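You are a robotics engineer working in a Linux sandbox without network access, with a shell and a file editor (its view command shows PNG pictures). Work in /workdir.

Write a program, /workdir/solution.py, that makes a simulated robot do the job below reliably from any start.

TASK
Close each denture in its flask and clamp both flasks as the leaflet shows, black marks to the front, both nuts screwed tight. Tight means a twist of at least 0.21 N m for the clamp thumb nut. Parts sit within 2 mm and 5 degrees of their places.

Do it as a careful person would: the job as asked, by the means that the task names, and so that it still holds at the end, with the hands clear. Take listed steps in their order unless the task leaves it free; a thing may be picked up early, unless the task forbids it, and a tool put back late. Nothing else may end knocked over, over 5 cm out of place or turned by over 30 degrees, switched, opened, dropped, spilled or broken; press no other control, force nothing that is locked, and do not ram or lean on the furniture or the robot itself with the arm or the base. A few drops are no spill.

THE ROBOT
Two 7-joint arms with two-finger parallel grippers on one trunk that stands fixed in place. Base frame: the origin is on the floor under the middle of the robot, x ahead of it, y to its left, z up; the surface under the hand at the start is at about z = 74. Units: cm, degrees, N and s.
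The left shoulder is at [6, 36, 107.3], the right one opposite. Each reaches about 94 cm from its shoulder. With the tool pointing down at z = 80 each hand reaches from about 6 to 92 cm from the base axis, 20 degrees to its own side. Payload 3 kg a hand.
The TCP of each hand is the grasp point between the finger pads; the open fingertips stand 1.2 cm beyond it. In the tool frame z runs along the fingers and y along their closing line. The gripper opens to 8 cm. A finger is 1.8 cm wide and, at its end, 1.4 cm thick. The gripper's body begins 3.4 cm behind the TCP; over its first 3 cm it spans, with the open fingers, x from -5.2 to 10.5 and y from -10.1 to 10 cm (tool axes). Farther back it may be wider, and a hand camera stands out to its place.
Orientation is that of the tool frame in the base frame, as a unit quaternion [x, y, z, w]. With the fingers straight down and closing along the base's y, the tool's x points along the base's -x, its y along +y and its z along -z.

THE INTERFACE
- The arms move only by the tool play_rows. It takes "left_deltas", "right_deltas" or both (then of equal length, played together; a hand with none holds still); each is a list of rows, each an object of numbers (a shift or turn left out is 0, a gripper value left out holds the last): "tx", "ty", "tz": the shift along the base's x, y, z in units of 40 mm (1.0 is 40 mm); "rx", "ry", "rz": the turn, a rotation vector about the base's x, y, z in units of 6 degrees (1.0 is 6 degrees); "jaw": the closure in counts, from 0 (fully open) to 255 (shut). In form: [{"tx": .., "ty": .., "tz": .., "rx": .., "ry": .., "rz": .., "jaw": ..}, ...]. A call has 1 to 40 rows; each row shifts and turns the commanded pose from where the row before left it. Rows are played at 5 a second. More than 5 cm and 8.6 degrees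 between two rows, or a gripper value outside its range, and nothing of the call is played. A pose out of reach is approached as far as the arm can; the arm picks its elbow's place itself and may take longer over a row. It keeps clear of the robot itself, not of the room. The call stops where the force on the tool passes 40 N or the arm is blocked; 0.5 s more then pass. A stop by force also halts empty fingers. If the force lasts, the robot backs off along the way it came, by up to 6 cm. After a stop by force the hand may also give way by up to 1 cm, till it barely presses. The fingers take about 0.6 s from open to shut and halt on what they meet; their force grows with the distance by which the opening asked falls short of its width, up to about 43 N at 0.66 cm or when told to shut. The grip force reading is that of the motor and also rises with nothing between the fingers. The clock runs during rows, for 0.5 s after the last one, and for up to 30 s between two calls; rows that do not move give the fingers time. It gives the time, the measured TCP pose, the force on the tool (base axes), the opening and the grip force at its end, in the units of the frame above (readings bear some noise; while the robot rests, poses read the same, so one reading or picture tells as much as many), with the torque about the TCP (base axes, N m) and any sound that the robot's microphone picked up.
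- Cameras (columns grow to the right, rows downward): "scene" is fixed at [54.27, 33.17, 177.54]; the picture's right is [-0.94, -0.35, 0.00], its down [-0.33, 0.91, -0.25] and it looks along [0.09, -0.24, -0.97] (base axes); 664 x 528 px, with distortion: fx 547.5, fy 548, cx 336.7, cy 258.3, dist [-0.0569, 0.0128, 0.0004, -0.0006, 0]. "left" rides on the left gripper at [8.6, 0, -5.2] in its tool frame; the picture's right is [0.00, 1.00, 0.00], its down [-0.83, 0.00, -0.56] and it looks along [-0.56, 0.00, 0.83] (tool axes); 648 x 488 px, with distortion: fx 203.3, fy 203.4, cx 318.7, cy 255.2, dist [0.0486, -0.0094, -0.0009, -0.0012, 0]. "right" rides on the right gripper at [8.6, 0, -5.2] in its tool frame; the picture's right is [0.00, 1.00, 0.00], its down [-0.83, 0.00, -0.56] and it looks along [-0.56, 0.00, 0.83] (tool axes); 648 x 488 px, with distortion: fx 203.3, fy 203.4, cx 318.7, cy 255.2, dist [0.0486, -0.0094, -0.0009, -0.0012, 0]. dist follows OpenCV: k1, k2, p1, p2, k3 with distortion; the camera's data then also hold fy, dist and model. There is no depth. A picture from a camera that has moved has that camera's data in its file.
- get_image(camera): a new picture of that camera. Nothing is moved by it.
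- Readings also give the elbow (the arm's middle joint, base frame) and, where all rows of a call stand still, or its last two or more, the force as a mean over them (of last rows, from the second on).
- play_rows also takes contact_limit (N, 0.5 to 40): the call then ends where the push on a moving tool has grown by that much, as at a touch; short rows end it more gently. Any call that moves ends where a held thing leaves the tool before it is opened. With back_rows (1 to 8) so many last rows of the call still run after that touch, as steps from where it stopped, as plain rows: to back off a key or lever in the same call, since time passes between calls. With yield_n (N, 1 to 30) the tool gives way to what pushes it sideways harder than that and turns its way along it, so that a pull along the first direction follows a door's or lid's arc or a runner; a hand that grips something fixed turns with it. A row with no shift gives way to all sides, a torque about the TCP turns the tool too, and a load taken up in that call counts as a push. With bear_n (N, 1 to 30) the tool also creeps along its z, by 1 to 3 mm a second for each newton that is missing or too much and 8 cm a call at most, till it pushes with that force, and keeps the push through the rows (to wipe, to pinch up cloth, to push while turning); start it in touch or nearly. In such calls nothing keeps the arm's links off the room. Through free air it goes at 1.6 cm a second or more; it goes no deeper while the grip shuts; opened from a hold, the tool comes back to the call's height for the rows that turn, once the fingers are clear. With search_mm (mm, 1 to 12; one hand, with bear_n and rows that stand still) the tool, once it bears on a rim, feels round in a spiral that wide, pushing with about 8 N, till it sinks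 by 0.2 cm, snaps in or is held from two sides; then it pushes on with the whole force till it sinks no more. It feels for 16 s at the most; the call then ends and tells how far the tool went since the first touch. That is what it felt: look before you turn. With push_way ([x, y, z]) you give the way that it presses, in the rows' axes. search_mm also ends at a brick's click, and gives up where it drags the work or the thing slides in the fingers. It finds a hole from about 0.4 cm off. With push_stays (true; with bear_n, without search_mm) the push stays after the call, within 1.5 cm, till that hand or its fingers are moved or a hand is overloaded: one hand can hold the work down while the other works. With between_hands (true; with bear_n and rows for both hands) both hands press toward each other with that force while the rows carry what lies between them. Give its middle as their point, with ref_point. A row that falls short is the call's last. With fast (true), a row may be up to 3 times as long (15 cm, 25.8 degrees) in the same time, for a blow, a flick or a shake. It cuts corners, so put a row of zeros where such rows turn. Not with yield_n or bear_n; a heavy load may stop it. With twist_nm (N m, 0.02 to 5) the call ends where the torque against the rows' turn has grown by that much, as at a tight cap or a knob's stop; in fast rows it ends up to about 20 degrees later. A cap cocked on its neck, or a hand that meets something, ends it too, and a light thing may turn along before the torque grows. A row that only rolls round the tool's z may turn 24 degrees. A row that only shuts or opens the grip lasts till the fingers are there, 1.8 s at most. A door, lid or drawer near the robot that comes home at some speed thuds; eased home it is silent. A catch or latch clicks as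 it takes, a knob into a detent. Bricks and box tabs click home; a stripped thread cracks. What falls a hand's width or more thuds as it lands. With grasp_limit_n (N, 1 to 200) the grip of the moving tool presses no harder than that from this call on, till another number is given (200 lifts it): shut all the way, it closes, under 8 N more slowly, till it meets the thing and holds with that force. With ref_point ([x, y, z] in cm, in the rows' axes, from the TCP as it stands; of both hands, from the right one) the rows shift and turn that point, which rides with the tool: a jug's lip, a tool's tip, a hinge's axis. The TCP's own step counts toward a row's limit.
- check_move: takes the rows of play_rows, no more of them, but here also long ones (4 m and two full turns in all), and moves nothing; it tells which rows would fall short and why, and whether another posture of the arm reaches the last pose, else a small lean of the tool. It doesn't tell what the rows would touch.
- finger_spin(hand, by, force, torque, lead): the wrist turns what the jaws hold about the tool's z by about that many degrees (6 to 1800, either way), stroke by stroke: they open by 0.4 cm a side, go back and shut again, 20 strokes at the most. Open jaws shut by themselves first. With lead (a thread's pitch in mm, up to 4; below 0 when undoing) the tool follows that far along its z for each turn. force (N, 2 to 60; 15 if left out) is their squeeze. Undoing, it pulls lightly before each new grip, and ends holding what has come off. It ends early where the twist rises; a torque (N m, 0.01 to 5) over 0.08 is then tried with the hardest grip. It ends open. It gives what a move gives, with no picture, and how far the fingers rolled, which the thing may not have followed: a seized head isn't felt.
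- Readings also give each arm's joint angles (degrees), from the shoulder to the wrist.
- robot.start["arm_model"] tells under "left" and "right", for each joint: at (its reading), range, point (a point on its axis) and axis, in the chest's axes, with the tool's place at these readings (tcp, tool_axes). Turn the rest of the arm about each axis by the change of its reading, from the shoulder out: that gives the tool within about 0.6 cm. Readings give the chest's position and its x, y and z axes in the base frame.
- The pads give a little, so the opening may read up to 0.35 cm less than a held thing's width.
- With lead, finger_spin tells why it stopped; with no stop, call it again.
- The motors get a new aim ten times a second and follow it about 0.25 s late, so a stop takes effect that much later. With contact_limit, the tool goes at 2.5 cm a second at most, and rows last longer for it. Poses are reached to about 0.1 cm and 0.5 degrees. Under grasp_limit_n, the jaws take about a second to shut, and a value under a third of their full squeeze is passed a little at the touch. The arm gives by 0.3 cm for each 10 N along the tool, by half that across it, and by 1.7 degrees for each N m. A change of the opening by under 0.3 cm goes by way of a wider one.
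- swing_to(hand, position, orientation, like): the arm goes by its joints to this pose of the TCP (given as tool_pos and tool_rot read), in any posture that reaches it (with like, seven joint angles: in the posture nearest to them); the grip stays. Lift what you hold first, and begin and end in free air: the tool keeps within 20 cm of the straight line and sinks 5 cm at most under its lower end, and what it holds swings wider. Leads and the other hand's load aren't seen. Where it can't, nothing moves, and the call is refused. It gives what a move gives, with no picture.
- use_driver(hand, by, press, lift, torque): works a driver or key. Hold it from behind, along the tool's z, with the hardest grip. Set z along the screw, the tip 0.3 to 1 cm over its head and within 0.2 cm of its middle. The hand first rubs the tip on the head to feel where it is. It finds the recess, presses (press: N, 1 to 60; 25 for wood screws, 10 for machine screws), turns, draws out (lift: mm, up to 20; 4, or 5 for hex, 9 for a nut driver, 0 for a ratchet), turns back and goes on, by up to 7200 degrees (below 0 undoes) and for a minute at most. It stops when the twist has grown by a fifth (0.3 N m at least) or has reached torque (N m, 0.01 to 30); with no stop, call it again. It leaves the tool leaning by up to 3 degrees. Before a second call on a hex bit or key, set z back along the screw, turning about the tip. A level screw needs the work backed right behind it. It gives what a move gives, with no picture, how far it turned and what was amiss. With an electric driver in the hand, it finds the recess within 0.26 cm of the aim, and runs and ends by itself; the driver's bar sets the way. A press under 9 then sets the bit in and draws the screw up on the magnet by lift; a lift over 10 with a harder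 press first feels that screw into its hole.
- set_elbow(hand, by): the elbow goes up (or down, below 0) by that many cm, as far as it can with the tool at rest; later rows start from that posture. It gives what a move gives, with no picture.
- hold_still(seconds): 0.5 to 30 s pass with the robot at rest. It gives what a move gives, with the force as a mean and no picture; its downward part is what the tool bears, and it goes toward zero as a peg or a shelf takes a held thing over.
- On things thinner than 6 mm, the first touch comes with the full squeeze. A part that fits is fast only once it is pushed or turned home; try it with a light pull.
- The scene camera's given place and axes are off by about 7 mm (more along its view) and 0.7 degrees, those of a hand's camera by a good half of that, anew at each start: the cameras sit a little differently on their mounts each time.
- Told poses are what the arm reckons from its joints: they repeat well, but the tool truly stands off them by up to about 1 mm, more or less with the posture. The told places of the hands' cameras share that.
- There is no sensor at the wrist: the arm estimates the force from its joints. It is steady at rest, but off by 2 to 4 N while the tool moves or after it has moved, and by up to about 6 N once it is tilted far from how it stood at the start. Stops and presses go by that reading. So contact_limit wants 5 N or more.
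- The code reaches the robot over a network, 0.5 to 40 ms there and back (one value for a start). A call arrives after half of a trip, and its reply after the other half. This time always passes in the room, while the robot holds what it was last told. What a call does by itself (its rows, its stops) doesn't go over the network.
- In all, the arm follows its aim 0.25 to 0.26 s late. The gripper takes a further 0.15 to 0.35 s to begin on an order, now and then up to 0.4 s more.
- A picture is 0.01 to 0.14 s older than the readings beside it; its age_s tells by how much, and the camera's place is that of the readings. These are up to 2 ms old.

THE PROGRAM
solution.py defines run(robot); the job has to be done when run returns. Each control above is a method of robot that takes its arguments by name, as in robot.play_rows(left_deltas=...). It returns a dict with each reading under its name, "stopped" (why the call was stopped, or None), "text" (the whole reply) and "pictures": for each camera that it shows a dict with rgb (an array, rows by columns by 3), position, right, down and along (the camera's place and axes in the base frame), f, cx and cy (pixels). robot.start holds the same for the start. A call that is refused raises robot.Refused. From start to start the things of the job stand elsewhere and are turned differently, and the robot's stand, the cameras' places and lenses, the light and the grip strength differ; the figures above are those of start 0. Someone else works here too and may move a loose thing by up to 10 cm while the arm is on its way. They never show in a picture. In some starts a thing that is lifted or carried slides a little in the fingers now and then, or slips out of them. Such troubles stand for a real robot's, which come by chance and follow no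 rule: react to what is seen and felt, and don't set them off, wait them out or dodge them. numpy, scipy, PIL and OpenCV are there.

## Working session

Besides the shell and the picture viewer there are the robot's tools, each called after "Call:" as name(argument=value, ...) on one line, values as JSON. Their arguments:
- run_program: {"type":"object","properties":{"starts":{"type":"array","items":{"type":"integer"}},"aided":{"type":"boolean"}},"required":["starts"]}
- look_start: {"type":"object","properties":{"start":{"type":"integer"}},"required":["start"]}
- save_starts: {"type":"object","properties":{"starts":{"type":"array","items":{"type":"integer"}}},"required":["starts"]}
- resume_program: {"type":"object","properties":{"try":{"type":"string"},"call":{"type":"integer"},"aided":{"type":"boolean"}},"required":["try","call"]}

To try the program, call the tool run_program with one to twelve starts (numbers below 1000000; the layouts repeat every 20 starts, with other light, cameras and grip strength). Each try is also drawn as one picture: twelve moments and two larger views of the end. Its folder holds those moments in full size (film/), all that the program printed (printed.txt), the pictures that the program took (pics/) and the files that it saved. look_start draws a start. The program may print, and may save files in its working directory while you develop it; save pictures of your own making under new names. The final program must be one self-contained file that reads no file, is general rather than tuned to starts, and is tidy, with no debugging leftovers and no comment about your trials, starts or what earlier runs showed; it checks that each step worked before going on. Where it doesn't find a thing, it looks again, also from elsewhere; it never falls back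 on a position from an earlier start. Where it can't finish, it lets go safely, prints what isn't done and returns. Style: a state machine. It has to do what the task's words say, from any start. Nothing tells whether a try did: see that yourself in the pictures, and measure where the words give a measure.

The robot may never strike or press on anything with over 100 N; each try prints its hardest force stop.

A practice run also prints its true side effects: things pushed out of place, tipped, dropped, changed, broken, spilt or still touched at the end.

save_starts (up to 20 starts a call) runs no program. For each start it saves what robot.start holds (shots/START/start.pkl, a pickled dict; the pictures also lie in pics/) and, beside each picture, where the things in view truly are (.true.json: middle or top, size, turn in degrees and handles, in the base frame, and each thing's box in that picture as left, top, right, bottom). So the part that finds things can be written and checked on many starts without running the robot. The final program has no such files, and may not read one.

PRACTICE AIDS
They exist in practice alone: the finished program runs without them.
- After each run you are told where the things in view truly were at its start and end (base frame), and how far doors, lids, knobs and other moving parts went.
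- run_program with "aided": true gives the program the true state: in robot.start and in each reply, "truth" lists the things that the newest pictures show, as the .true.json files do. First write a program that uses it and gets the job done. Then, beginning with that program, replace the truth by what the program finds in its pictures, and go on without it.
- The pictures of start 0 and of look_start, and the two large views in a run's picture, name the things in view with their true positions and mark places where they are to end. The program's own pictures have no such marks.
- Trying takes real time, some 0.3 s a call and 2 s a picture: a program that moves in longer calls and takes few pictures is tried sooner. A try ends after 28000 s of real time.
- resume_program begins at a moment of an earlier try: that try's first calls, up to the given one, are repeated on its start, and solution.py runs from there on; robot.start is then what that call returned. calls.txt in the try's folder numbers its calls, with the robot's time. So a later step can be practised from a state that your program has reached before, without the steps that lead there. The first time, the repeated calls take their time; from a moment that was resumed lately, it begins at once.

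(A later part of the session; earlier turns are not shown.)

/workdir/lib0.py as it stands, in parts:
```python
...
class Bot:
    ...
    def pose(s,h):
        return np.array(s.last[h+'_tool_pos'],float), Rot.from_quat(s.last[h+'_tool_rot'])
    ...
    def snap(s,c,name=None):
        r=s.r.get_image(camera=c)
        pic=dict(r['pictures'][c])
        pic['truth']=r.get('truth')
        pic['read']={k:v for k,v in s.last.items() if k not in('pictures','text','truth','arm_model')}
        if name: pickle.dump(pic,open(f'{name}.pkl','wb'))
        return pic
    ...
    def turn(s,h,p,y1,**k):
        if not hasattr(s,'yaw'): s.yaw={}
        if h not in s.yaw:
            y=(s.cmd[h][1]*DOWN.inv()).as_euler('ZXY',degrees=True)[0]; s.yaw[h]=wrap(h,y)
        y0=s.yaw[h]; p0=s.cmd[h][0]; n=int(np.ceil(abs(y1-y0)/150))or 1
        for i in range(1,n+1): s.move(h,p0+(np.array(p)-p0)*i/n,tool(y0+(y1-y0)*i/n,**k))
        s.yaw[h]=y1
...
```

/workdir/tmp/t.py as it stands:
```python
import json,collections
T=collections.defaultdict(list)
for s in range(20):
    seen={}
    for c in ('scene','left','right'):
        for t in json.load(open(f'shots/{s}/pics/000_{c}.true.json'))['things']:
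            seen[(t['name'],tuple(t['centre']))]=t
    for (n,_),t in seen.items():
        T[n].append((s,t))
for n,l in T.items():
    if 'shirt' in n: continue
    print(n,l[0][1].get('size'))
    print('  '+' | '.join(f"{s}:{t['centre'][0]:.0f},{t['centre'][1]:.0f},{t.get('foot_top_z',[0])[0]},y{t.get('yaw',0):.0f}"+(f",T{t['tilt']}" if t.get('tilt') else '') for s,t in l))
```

```bash
cd /workdir && cat solution.py | tail -80 && python3 tmp/t.py | head -150
```

```text
        return r
    def snap(s,c,name=None):
        r=s.r.get_image(camera=c)
        pic=dict(r['pictures'][c])
        pic['truth']=r.get('truth')
        pic['read']={k:v for k,v in s.last.items() if k not in('pictures','text','truth','arm_model')}
        if name: pickle.dump(pic,open(f'{name}.pkl','wb'))
        return pic
    def truth(s,c,name,save=None):
        t=s.snap(c,save)['truth']
        t=t['things'] if isinstance(t,dict) else t
        return [(x['centre'],x['yaw'],x['tilt'],x['foot_top_z']) for x in t if x['name']==name]
    def show(s,h,tag=''):
        r=s.last; p,R=s.pose(h)
        e=(R*s.cmd[h][1].inv()).as_rotvec(degrees=True)
        extra=[l for l in r['text'].split('\n') if not l.startswith(('time_s','left','right','chest'))]
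        print(f"{tag} t={r['time_s']} p={p} err={(p-s.cmd[h][0]).round(2)} {e.round(1)} F={r[h+'_contact_force']} w={r[h+'_width']} g={r[h+'_grip_force']} {extra or ''}")
    def grip(s,h,w,**k):
        j=float(np.clip(255*(1-w/8),0,255))
        return s.play(h,[{'jaw':j}],**k)
    def turn(s,h,p,y1,**k):
        if not hasattr(s,'yaw'): s.yaw={}
        if h not in s.yaw:
            y=(s.cmd[h][1]*DOWN.inv()).as_euler('ZXY',degrees=True)[0]; s.yaw[h]=wrap(h,y)
        y0=s.yaw[h]; p0=s.cmd[h][0]; n=int(np.ceil(abs(y1-y0)/150))or 1
        for i in range(1,n+1): s.move(h,p0+(np.array(p)-p0)*i/n,tool(y0+(y1-y0)*i/n,**k))
        s.yaw[h]=y1
def wrap(h,y): return (y+245)%360-245 if h=='left' else (y+115)%360-115

def settle(b,h,p,R,zs=(1.6,1.0,.5,0)):
    """come down to p, steering out the measured error"""
    dp=np.zeros(3); dR=Rot.identity()
    for z in zs:
        b.move(h,p+dp+[0,0,z],dR*R,step=2)
        q,Q=b.pose(h); e=p+[0,0,z]-q; er=R*Q.inv()
        dp+=.7*e
        LOG.append(f'{e.round(2)} {er.as_rotvec(degrees=True).round(1)}')
    open('settle.txt','a').write(' '.join(LOG)+'\n'); LOG.clear()
LOG=[]
def rel(b,h,d,**k): return b.move(h,b.cmd[h][0]+d,**k)
def pick(b,h,name,tip,dyaw=0,force=200,idx=0,yaw=None,opening=8,shift=0,at=None,up=96,pitch=0):
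  for _ in range(3):
    t=[x for x in b.r.start['truth'] if x['name']==name][idx] if at is None else {'centre':[*at[:2],75],'yaw':at[2]}
    c=np.array(t['centre']); a=wrap(h,t['yaw']+dyaw) if yaw is None else yaw
    sh=lambda: tool(a).apply([shift,0,0])
    b.turn(h,[c[0],c[1],96]+sh(),a,pitch=pitch); b.move(h,[c[0],c[1],83]+sh(),jaw=255*(1-opening/8))
    t=min(b.truth(h,name),key=lambda t:np.linalg.norm(t[0]-c)); c=np.array(t[0]); a=wrap(h,t[1]+dyaw) if yaw is None else yaw
    at=[c[0],c[1],t[1]]
    b.turn(h,[c[0],c[1],81]+sh(),a,pitch=pitch); settle(b,h,np.array([c[0],c[1],t[3][0]+1.2+tip])+sh(),tool(a,pitch),(1.2,.6,0))
    b.grip(h,0,grasp_limit_n=force); q,Q=b.pose(h); ox=Q.inv().apply(c-q)[0]
    rel(b,h,[0,0,up-q[2]]); print(name,b.last[h+'_width'],b.last['stopped'],round(ox,2),b.last[h+'_contact_force'])
    if b.last[h+'_width']>1: break
  b.snap(h,'held_'+name.replace(' ','_')+str(idx))
  return ox
def trim(b,h,p,R,tol=.03):
    p=np.array(p,float); b.move(h,p,R); E=[]
    for i in range(8):
        q,Q=b.pose(h); pc,Rc=b.cmd[h]
        E.append([*(q-pc),*(Q*Rc.inv()).as_rotvec(degrees=True)])
        e=np.array([*(q-p),*(Q*R.inv()).as_rotvec(degrees=True)])
        bad=np.abs(e)>[tol,tol,.2,.5,.5,.2]
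        if not bad.any(): break
        d=(np.array([*(p-pc),*(R*Rc.inv()).as_rotvec(degrees=True)])-np.mean(E,0))*bad
        b.move(h,pc+d[:3],Rot.from_rotvec(d[3:],degrees=True)*Rc)
    return i
def run(robot):
    b=Bot(robot); h='left'; N='brass flask cover'
    b.move('right',[55,-35,105],tool())
    p=np.array([87.25,6.8,0]); a=-220; R=tool(a,-38)
    p=p-R.apply([-.9,0,1.2])*[1,1,0]
    b.turn(h,[70,20,100],-200); b.grip(h,1.6)
    b.turn(h,p+[0,0,96],a,pitch=-38); b.show(h); print(b.last[h+'_joint angles'])
    b.move(h,p+[0,0,79],step=1,contact_limit=8); b.show(h); print(b.last[h+'_joint angles'],b.last[h+'_elbow'])
    b.move(h,p+[0,0,75],step=.15,contact_limit=6); b.show(h); print(b.truth(h,N,'touch'))
    rel(b,h,[0,0,.08],step=.1); b.grip(h,0); b.show(h); print(b.truth(h,N,'pinch'))
    rel(b,h,[0,0,.4],step=.2); b.show(h); print(b.truth(h,N))
    for i in range(3):
        rel(b,h,[-1.2,1.8,0],step=.4); b.show(h); print(b.truth(h,N))
    rel(b,h,[0,0,3],step=.5); b.show(h); print(b.truth(h,N))
    rel(b,h,[0,0,-3],step=.5); b.grip(h,2);rel(b,h,[0,0,8]); print(b.truth(h,N))
brass flask bottom [9.0, 5.8, 2.6]
  0:59,28,74.8,y161 | 1:70,25,74.8,y-137 | 2:60,15,74.8,y70 | 3:63,-7,74.8,y91 | 4:55,32,74.0,y-98,T12 | 5:55,22,74.0,y-87,T12 | 6:57,19,74.8,y-45 | 7:59,17,74.8,y-161 | 8:60,14,74.8,y2 | 9:75,20,74.8,y-80 | 10:65,16,74.8,y179 | 11:83,-1,74.8,y92 | 12:86,-5,74.8,y98 | 13:56,26,74.0,y-15,T9 | 14:77,27,74.8,y31 | 15:64,20,74.8,y-90 | 16:59,25,74.8,y4 | 17:84,3,74.8,y-101 | 18:59,20,74.8,y-14 | 19:60,22,74.8,y-7
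pink denture [5.2, 4.0, 1.6]
  0:74,31,74.8,y-90 | 1:74,36,74.8,y-90 | 2:74,26,74.8,y-90 | 3:73,33,74.8,y-145 | 4:74,36,74.8,y-90 | 5:74,36,74.8,y-90 | 6:74,31,74.8,y-90 | 7:74,31,74.8,y-90 | 8:74,26,74.8,y-90 | 9:74,31,74.8,y-90 | 10:74,26,74.8,y-90 | 11:74,31,74.8,y-90 | 12:74,21,74.8,y-90 | 13:74,36,74.8,y-90 | 14:74,36,74.8,y-90 | 15:74,30,74.8,y111 | 16:75,30,74.8,y111 | 17:76,24,74.8,y128 | 18:74,31,74.8,y-90 | 19:72,32,74.8,y-34
brass flask ring [9.0, 5.8, 2.8]
  0:85,33,74.8,y-175 | 1:58,36,74.8,y52 | 2:59,26,74.8,y12 | 3:63,8,74.8,y-11 | 4:71,27,74.8,y22 | 5:69,27,74.8,y-175 | 6:64,32,74.8,y-90 | 7:59,33,74.8,y6 | 8:64,27,74.8,y-90 | 9:90,31,74.0,y-8,T6 | 10:57,27,74.8,y70 | 11:56,29,73.9,y17,T10 | 12:57,12,74.8,y0 | 13:82,38,74.8,y83 | 14:64,37,74.8,y-90 | 15:61,31,74.8,y11 | 16:84,8,74.8,y78 | 17:78,14,74.8,y-90 | 18:60,32,74.8,y95 | 19:81,32,74.8,y82
brass flask cover [9.0, 5.8, 1.6]
  0:84,8,74.8,y-108 | 1:84,34,74.8,y-141 | 2:87,22,74.0,y166,T9 | 3:68,20,74.8,y-4 | 4:86,13,74.0,y-174,T10 | 5:83,34,74.8,y121 | 6:69,18,74.8,y0 | 7:71,19,74.8,y125 | 8:87,3,74.0,y-89,T11 | 9:57,32,74.8,y-91 | 10:76,16,74.8,y70 | 11:62,18,74.8,y117 | 12:71,9,74.8,y-60 | 13:74,25,74.8,y-90 | 14:76,-7,74.8,y-86 | 15:74,20,74.8,y-90 | 16:74,20,74.8,y-90 | 17:66,14,74.8,y-116 | 18:74,20,74.8,y-90 | 19:74,20,74.8,y-90
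silver flask bottom [9.0, 5.8, 2.6]
  0:60,-11,74.8,y-93 | 1:72,-7,74.8,y131 | 2:56,-15,74.8,y-110 | 3:60,-24,74.8,y-37 | 4:57,-8,74.8,y17 | 5:83,-24,74.8,y-11 | 6:55,-26,74.0,y81,T10 | 7:72,-11,74.8,y171 | 8:58,-18,74.8,y-118 | 9:65,-13,74.8,y72 | 10:60,-19,74.8,y109 | 11:56,-16,74.0,y91,T15 | 12:57,-23,74.8,y13 | 13:63,12,74.8,y82 | 14:61,12,74.8,y83 | 15:58,-12,74.8,y99 | 16:60,-12,74.8,y-131 | 17:62,-4,74.8,y-13 | 18:54,4,74.0,y87,T11 | 19:63,-9,74.8,y-99
red denture [5.2, 4.0, 1.6]
  0:72,-25,74.8,y-136 | 1:74,-19,74.8,y-90 | 2:74,-30,74.8,y158 | 3:74,-24,74.8,y-90 | 4:75,-21,74.8,y-40 | 5:74,-19,74.8,y-90 | 6:74,-24,74.8,y-90 | 7:74,-24,74.8,y-90 | 8:74,-29,74.8,y-90 | 9:74,-24,74.8,y-90 | 10:74,-31,74.8,y9 | 11:74,-24,74.8,y-90 | 12:73,-36,74.8,y95 | 13:74,-19,74.8,y-90 | 14:74,-19,74.8,y-90 | 15:74,-24,74.8,y-90 | 16:74,-24,74.8,y-90 | 17:74,-29,74.8,y-90 | 18:74,-22,74.8,y-10 | 19:74,-24,74.8,y-90
silver flask ring [9.0, 5.8, 2.8]
  0:56,-26,74.8,y-62 | 1:64,-20,74.8,y-90 | 2:58,-31,74.8,y82 | 3:85,-26,74.8,y-167 | 4:65,-19,74.8,y54 | 5:64,-22,74.8,y-32 | 6:65,2,74.8,y-89 | 7:66,-27,74.8,y-88 | 8:57,-33,74.8,y-163 | 9:55,-20,73.9,y103,T11 | 10:64,-30,74.8,y-90 | 11:64,-25,74.8,y-90 | 12:65,-33,74.8,y-93 | 13:58,-22,74.8,y63 | 14:56,-17,74.8,y39 | 15:56,-23,74.8,y179 | 16:56,-28,74.0,y-82,T13 | 17:61,-32,74.8,y88 | 18:83,-26,74.8,y-3 | 19:83,-28,74.8,y-1
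silver flask cover [9.0, 5.8, 1.6]
  0:70,-11,74.8,y100 | 1:88,-6,74.0,y88,T9 | 2:67,-19,74.8,y108 | 3:74,-11,74.8,y-157 | 4:74,-8,74.8,y-90 | 5:71,-8,74.8,y72 | 6:62,-12,74.8,y55 | 7:86,8,73.9,y-54,T10 | 8:74,-18,74.8,y-90 | 9:74,-13,74.8,y-90 | 10:73,-20,74.8,y-93 | 11:86,13,74.8,y125 | 12:74,-23,74.8,y-90 | 13:74,-8,74.8,y-90 | 14:87,14,73.9,y113,T9 | 15:74,-13,74.8,y-90 | 16:72,-14,74.8,y-108 | 17:71,-17,74.8,y-60 | 18:56,-28,74.8,y2 | 19:62,-27,74.8,y-152
blue press bar [15.2, 4.8, 1.0]
  0:60,5,74.8,y-37 | 1:60,10,74.8,y178 | 2:59,0,74.8,y146 | 3:86,13,74.8,y65 | 4:58,6,74.8,y28 | 5:58,-4,74.8,y131 | 6:57,4,74.8,y-95 | 7:62,4,74.8,y-90 | 8:58,-2,74.8,y118 | 9:59,11,74.8,y14 | 10:60,-2,74.8,y171 | 11:59,-1,74.8,y18 | 12:62,20,74.8,y-1 | 13:54,7,74.0,y-94,T11 | 14:54,-1,74.0,y89 | 15:62,4,74.8,y-90 | 16:60,4,74.8,y-7 | 17:55,12,74.0,y83,T11 | 18:61,-16,74.8,y-38 | 19:62,6,74.8,y95
yellow clamp spring [1.8, 1.8, 2.2]
  0:53,19,74.0,y129 | 0:74,26,74.8,y-111 | 1:90,21,74.0,y-144 | 1:55,20,74.0,y68 | 2:79,-12,74.8,y-109 | 2:85,-1,74.8,y-157 | 3:83,-3,74.8,y-136 | 3:54,15,74.0,y-136 | 4:56,18,74.8,y119 | 4:62,19,74.8,y-84 | 5:53,8,74.0,y139 | 5:89,20,74.0,y63 | 6:53,28,74.0,y105 | 6:80,31,74.8,y96 | 7:55,5,74.0,y-40 | 7:85,32,74.8,y-172 | 8:77,19,74.8,y50 | 8:77,14,74.8,y142 | 9:81,-2,74.8,y-65 | 9:83,6,74.8,y-8 | 10:84,-11,74.8,y-179 | 10:90,-8,74.0,y84 | 11:80,29,74.8,y-147 | 11:83,33,74.8,y-123 | 12:78,19,74.8,y86 | 12:82,20,74.8,y34 | 13:84,0,74.8,y100 | 13:94,34,74.0,y-7 | 14:65,-6,74.8,y129 | 14:88,3,74.0,y-134 | 15:58,25,74.8,y173 | 15:88,17,74.0,y-15 | 16:89,24,74.0,y-96 | 16:65,34,74.8,y130 | 17:82,27,74.8,y17 | 17:89,11,74.0,y-103 | 18:84,-2,74.8,y33 | 18:86,18,74.8,y-153 | 19:89,16,74.0,y57 | 19:82,20,74.8,y-170
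clamp thumb nut [3.2, 3.2, 1.6]
  0:82,-14,74.8,y-172 | 0:82,-18,74.8,y-90 | 1:82,-6,74.8,y-90 | 1:82,-14,74.8,y-90 | 2:82,-16,74.8,y-90 | 2:83,-25,74.8,y126 | 3:84,-12,74.8,y-33 | 3:82,-18,74.8,y-90 | 4:83,-4,74.8,y120 | 4:84,-18,74.8,y167 | 5:82,0,74.8,y176 | 5:82,-14,74.8,y-90 | 6:84,-5,74.8,y20 | 6:82,-18,74.8,y-90 | 7:82,-12,74.8,y-90 | 7:82,-18,74.8,y-90 | 8:83,-8,74.8,y-96 | 8:83,-25,74.8,y-86 | 9:82,-12,74.8,y-90 | 9:82,-18,74.8,y-90 | 10:84,-20,74.8,y-15 | 10:82,-26,74.8,y-135 | 11:83,-11,74.8,y46 | 11:82,-18,74.8,y-90 | 12:82,-19,74.8,y26 | 12:82,-28,74.8,y-90 | 13:81,-5,74.8,y66 | 13:82,-14,74.8,y-90 | 14:84,-6,74.8,y79 | 14:82,-16,74.8,y-146 | 15:80,-8,74.8,y-175 | 15:80,-19,74.8,y-92 | 16:83,-6,74.8,y68 | 16:84,-18,74.8,y166 | 17:83,-14,74.8,y-165 | 17:83,-26,74.8,y175 | 18:83,-13,74.8,y-103 | 18:82,-18,74.8,y-90 | 19:82,-13,74.8,y141 | 19:81,-22,74.8,y-117
grey parts board [69.0, 30.0, 2.0]
  0:71,4,74.0,y-90 | 2:71,-2,74.0,y-90 | 3:71,4,74.0,y-90 | 4:71,8,74.0,y-90 | 5:71,8,74.0,y-90 | 6:71,4,74.0,y-90 | 7:71,4,74.0,y-90 | 8:71,-2,74.0,y-90 | 9:71,4,74.0,y-90 | 10:71,-2,74.0,y-90 | 11:71,4,74.0,y-90 | 13:71,8,74.0,y-90 | 14:71,8,74.0,y-90 | 15:71,4,74.0,y-90 | 16:71,4,74.0,y-90 | 17:71,-2,74.0,y-90 | 19:71,4,74.0,y-90
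flask clamp base [16.0, 9.6, 16.5]
  0:74,4,74.8,y-90 | 2:74,-2,74.8,y-90 | 3:74,4,74.8,y-90 | 4:74,8,74.8,y-90 | 5:74,8,74.8,y-90 | 6:74,4,74.8,y-90 | 7:74,4,74.8,y-90 | 8:74,-2,74.8,y-90 | 9:74,4,74.8,y-90 | 11:74,4,74.8,y-90 | 13:74,8,74.8,y-90 | 14:74,8,74.8,y-90 | 15:74,4,74.8,y-90 | 16:74,4,74.8,y-90 | 17:74,-2,74.8,y-90 | 19:74,4,74.8,y-90
grey laundry basket [32.0, 54.0, 5.0]
  10:82,-55,74.0,y-90
```

View /workdir/start0/pics/000_scene.png

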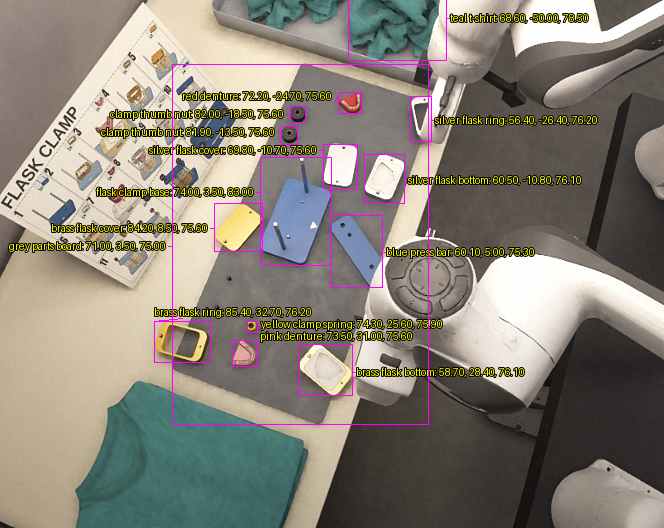

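```bash
cd /workdir && cat tmp/v.py tmp/c.py tmp/m1.py tmp/arm.py; ls runs/005_start0 runs/011_start15 runs/012_start15 runs/013_start15 runs/014_start15; python3 - <<'E'
import pickle
s=pickle.load(open('shots/0/start.pkl','rb'))
print(s.keys()); print(s['arm_model'])
E
```

```text
import pickle,sys,cv2,numpy as np
# v.py out scale cols files...
out,sc,cols=sys.argv[1],float(sys.argv[2]),int(sys.argv[3])
ims=[]
for f in sys.argv[4:]:
    im=pickle.load(open(f,'rb'))['rgb'][:,:,::-1] if f.endswith('pkl') else cv2.imread(f)
    im=cv2.resize(im,None,fx=sc,fy=sc,interpolation=cv2.INTER_CUBIC if sc>1 else cv2.INTER_AREA)
    cv2.putText(im,f.split('/')[-1],(5,15),0,.5,(0,0,255),1)
    ims.append(im)
H=max(i.shape[0] for i in ims);W=max(i.shape[1] for i in ims)
ims=[cv2.copyMakeBorder(i,0,H-i.shape[0],0,W-i.shape[1],0) for i in ims]
while len(ims)%cols: ims.append(ims[0]*0)
cv2.imwrite(out,np.vstack([np.hstack(ims[i:i+cols]) for i in range(0,len(ims),cols)]))
import pickle,sys,cv2,numpy as np
# c.py out scale cols x0 y0 x1 y1 files...  (crop, turned upright)
out,sc,cols=sys.argv[1],float(sys.argv[2]),int(sys.argv[3])
x0,y0,x1,y1=map(int,sys.argv[4:8])
ims=[]
for f in sys.argv[8:]:
    im=pickle.load(open(f,'rb'))['rgb'][:,:,::-1] if f.endswith('pkl') else cv2.imread(f)
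    im=cv2.resize(im[y0:y1,x0:x1][::-1,::-1],None,fx=sc,fy=sc,interpolation=cv2.INTER_CUBIC if sc>1 else cv2.INTER_AREA)
    cv2.putText(im,f.split('/')[-1],(5,15),0,.5,(0,0,255),1)
    ims.append(im)
while len(ims)%cols: ims.append(ims[0]*0)
cv2.imwrite(out,np.vstack([np.hstack(ims[i:i+cols]) for i in range(0,len(ims),cols)]))
import sys; sys.path.insert(0,'.')
from meas import *
D='runs/005_start0/'
V=lambda n:View(D+n+'.pkl')
def base(p,e):
    a,b,r,h=p['plate']; x,pr=p['post']; w,y0,y1=p['tri']
    return [top(rrect(a,b,r,h,(24,14,4))),cyl(x,0,pr,2,14,e),cyl(-x,0,pr,2,14,e),poly([[-w,y0,h],[w,y0,h],[0,y1,h]],4)]
def ring(p,e):
    a,b,r=p['flask']; h=p['hr'][0]
    return [top(rrect(a,b,r,h)),rrect(a,b,r,0),top(rrect(*p['inner'],h))]
def bottom(p,e):
    a,b,r=p['flask']; h=p['hb'][0]
    return [top(rrect(a,b,r,h)),rrect(a,b,r,0),top(rrect(*p['plaster']))]
def cover(p,e):
    a,b,r=p['flask']; h=p['hc'][0]
    return [top(rrect(a,b,r,h)),rrect(a,b,r,0)]
def bar(p,e):
    a,b,r,h=p['bar']; x1,r1,x2,r2=p['holes']
    return [top(rrect(a,b,r,h)),rrect(a,b,r,0)]+[top(circ(s*x,0,r,h)) for s in(1,-1) for x,r in((x1,r1),(x2,r2))]
par=dict(L=[0]*6,R=[0]*6,base=[74,3.5,74.8,-90],plate=[8,4.8,1,1.4],post=[6,.4],tri=[.7,-3.3,-4.5],flask=[4.5,2.9,1.4],hr=2.2,hb=2.,hc=1.,inner=[3.2,2.45,.8],plaster=[3.3,2.6,1,2.0],bar=[7.6,2.4,1.2,1],holes=[6,.5,3.7,.4],
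 ring=[85.4,32.7,74.8,-175],bottom=[58.7,28.4,74.8,161],sring=[56.4,-26.4,74.8,-62],sbottom=[60.5,-10.8,74.8,-93],cover=[69.8,-10.7,74.8,100],pbar=[60.1,5,74.8,-37])
i3=[0,1,3]
if __name__=='__main__':
  obs=[(V(f'base{i}'),'L',base,'base') for i in (0,1,2,3,6)]+[(V(f'ring{i}'),'L',ring,'ring') for i in range(4)]+[(V(f'bottom{i}'),'L',bottom,'bottom') for i in range(4)]
  obs+=[(V(f'sring{i}'),'R',ring,'sring') for i in range(4)]+[(V(f'sbottom{i}'),'R',bottom,'sbottom') for i in range(3)]+[(V(f'cover{i}'),'R',cover,'cover') for i in range(4)]+[(V(f'bar{i}'),'R',bar,'pbar') for i in range(3)]
  par=solve(par,['L','R'],obs,Ws=(14,10,6,4))
  par=solve(par,['L','R','plate','post','tri','flask','hr','hb','hc','inner','plaster','bar','holes']+[(k,i3) for k in('base','ring','bottom','sring','sbottom','cover','pbar')],obs,Ws=(4,3,2))
  pickle.dump(par,open('tmp/par.pkl','wb'))
  solve(par,['hc'],[obs[i] for i in(1,4,7,11,14,17,21,25)],Ws=(2,),out='tmp/a.png')
import pickle,numpy as np,cv2,itertools
ims=[]
for s,h in[(3,'left'),(7,'right'),(9,'left'),(0,'left')]:
    d=pickle.load(open(f'shots/{s}/start.pkl','rb')); p=d['pictures']['scene']; im=p['rgb'][:,:,::-1].copy()
    K=np.array([[p['f'],0,p['cx']],[0,p['fy'],p['cy']],[0,0,1]]); R=np.array([p['right'],p['down'],p['along']])
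    pr=lambda P:cv2.projectPoints((np.array(P)-p['position'])@R.T,np.zeros(3),np.zeros(3),K,p['dist'])[0][:,0].astype(np.int32)
    for h in('left','right'):
        m=d['arm_model'][h]; P=np.array(m['point'])+d['chest position']; A=np.array(m['axis'])
        W=P[5]; n=A[5]*(-1 if h=='left' else 1); f=A[4]*(1 if h=='left' else -1); u=np.cross(n,f)
        t=np.linspace(0,6.29,30)[:,None]
        for k,c in((-4.5,(0,255,0)),(4,(255,0,0)),(9,(0,255,255)),(12.5,(0,0,255))):
            cv2.polylines(im,[pr(W+n*k+5*(f*np.cos(t)+u*np.sin(t)))],0,c); cv2.polylines(im,[pr([W+n*k,W+n*k+f*20])],0,c)
    ims.append(im)
cv2.imwrite('tmp/a.png',np.vstack([np.hstack(ims[:2]),np.hstack(ims[2:])]))
runs/005_start0:
bar0.pkl
bar1.pkl
bar2.pkl
base0.pkl
base1.pkl
base2.pkl
base3.pkl
base4.pkl
base5.pkl
base6.pkl
bottom0.pkl
bottom1.pkl
bottom2.pkl
bottom3.pkl
calls.txt
cover0.pkl
cover1.pkl
cover2.pkl
cover3.pkl
dent0.pkl
dent1.pkl
dent2.pkl
dent3.pkl
film
film.png
nut0.pkl
nut1.pkl
pics
printed.txt
rdent0.pkl
rdent1.pkl
rdent2.pkl
rdent3.pkl
ring0.pkl
ring1.pkl
ring2.pkl
ring3.pkl
sbottom0.pkl
sbottom1.pkl
sbottom2.pkl
solution.py
spring0.pkl
spring1.pkl
spring2.pkl
spring3.pkl
sring0.pkl
sring1.pkl
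sring2.pkl
sring3.pkl

runs/011_start15:
calls.txt
done_brass_flask_bottom.pkl
done_brass_flask_cover.pkl
done_brass_flask_ring.pkl
done_pink_denture.pkl
done_red_denture.pkl
done_silver_flask_bottom.pkl
done_silver_flask_cover.pkl
done_silver_flask_ring.pkl
film
film.png
held_blue_press_bar0.pkl
held_brass_flask_bottom0.pkl
held_brass_flask_cover0.pkl
held_brass_flask_ring0.pkl
held_pink_denture0.pkl
held_red_denture0.pkl
held_silver_flask_bottom0.pkl
held_silver_flask_cover0.pkl
held_silver_flask_ring0.pkl
high_brass_flask_bottom.pkl
high_brass_flask_cover.pkl
high_brass_flask_ring.pkl
high_pink_denture.pkl
high_red_denture.pkl
high_silver_flask_bottom.pkl
high_silver_flask_cover.pkl
high_silver_flask_ring.pkl
pics
printed.txt
settle.txt
solution.py

runs/012_start15:
calls.txt
film
film.png
held_blue_press_bar0.pkl
high_bar.pkl
pics
printed.txt
settle.txt
small.npy
solution.py

runs/013_start15:
bar_done.pkl
calls.txt
film
film.png
held_clamp_thumb_nut0.pkl
held_yellow_clamp_spring0.pkl
over_spring.pkl
pics
printed.txt
settle.txt
solution.py
spring_done.pkl

runs/014_start15:
calls.txt
film
film.png
nut_done.pkl
over_nut.pkl
pics
printed.txt
solution.py
dict_keys(['stopped', 'text', 'time_s', 'left_tool_pos', 'left_tool_rot', 'left_contact_force', 'left_moment', 'left_width', 'left_grip_force', 'left_joint angles', 'left_elbow', 'right_tool_pos', 'right_tool_rot', 'right_contact_force', 'right_moment', 'right_width', 'right_grip_force', 'right_joint angles', 'right_elbow', 'chest position', 'chest axes', 'pictures', 'arm_model'])
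{'left': {'at': [10.76, -12.81, 6.68, 133.61, 1.71, 59.1, 16.36], 'range': [[-164.0, 164.0], [-99.0, 99.0], [-164.0, 164.0], [6.0, 174.0], [-164.0, 164.0], [-33.0, 179.0], [-209.0, 119.0]], 'point': [[6.0, 36.0, 0.0], [6.0, 36.0, 0.0], [-0.89, 37.31, 30.81], [6.79, 34.87, 32.63], [42.39, 24.14, 20.01], [42.39, 24.14, 20.01], [50.84, 21.65, 9.31]], 'axis': [[0.0, 0.0, -1.0], [0.1867, 0.9824, 0.0], [0.2179, -0.0414, -0.9751], [0.2969, 0.9546, 0.0258], [-0.8235, 0.2423, 0.5131], [0.2823, 0.9593, 0.0002], [-0.0006, 0.0, 1.0]], 'slides': [False, False, False, False, False, False, False], 'tcp': [50.85, 21.66, -0.69], 'tool_axes': [[-1.0, 0.0007, -0.0005], [0.0007, 1.0, 0.0], [0.0006, 0.0, -1.0]]}, 'right': {'at': [17.02, -0.54, 6.42, 126.89, 0.11, 53.67, 23.36], 'range': [[-164.0, 164.0], [-99.0, 99.0], [-164.0, 164.0], [6.0, 174.0], [-164.0, 164.0], [-33.0, 179.0], [-209.0, 119.0]], 'point': [[6.0, -36.0, 0.0], [6.0, -36.0, 0.0], [5.72, -36.09, 31.6], [13.29, -32.81, 31.68], [46.15, -18.57, 15.55], [46.15, -18.57, 15.55], [54.22, -15.08, 4.85]], 'axis': [[0.0, 0.0, 1.0], [-0.2926, 0.9562, 0.0], [-0.009, -0.0027, 1.0], [-0.3978, 0.9175, -0.001], [0.7391, 0.3198, -0.5928], [-0.3967, 0.918, 0.0006], [-0.0007, 0.0003, -1.0]], 'slides': [False, False, False, False, False, False, False], 'tcp': [54.22, -15.08, -5.15], 'tool_axes': [[-1.0, -0.0002, 0.0007], [-0.0002, 1.0, 0.0003], [-0.0007, 0.0003, -1.0]]}}
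```

View /workdir/start0/pics/000_right.png

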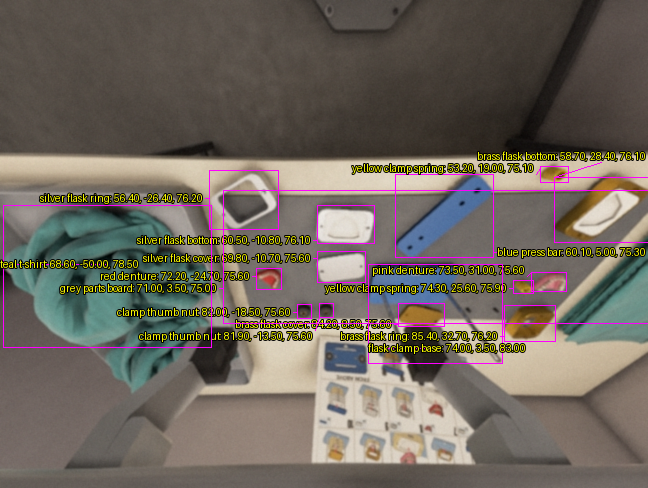

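```bash
cd /workdir && cat lib0.py > solution.py && cat >> solution.py <<'E'
def run(robot):
    b=Bot(robot); P=[]; by=None
    for h,o,s in(('left','right',1),('right','left',-1)):
        b.turn(o,[48,-s*40,104],0)
        def look(x,y,z,yaw,pitch=0):
            b.turn(h,[x,y,z],yaw,pitch=pitch); p=b.snap(h); p['hand']=h; p['cmd']=(x,y,z,yaw,pitch); P.append(p)
            if np.linalg.norm(b.pose(h)[0]-[x,y,z])>.4: print('short',p['cmd'],b.pose(h)[0])
            return p
        look(62,28*s,96,0); p=look(62,8*s,96,0)
        by=[t for t in p['truth'] if t['name']=='flask clamp base'][0]['centre'][1]
        look(66,by+4*s,96,0,20)
        look(64,by+4*s,96,0,-25)
        look(79,by+24*s,96,0)
        look(64,by+20*s,96,-90*s)
        look(79,by+14*s,96,-90*s)
        look(74,by,96,-90*s)
        look(75,by+7*s,96,-180*s)
        look(78,by+24*s,96,-180*s)
    pickle.dump(P,open('survey.pkl','wb'))
E
df -h /workdir | tail -1
```

```text
/dev/vda        252G  1.8G   80G   3% /
```

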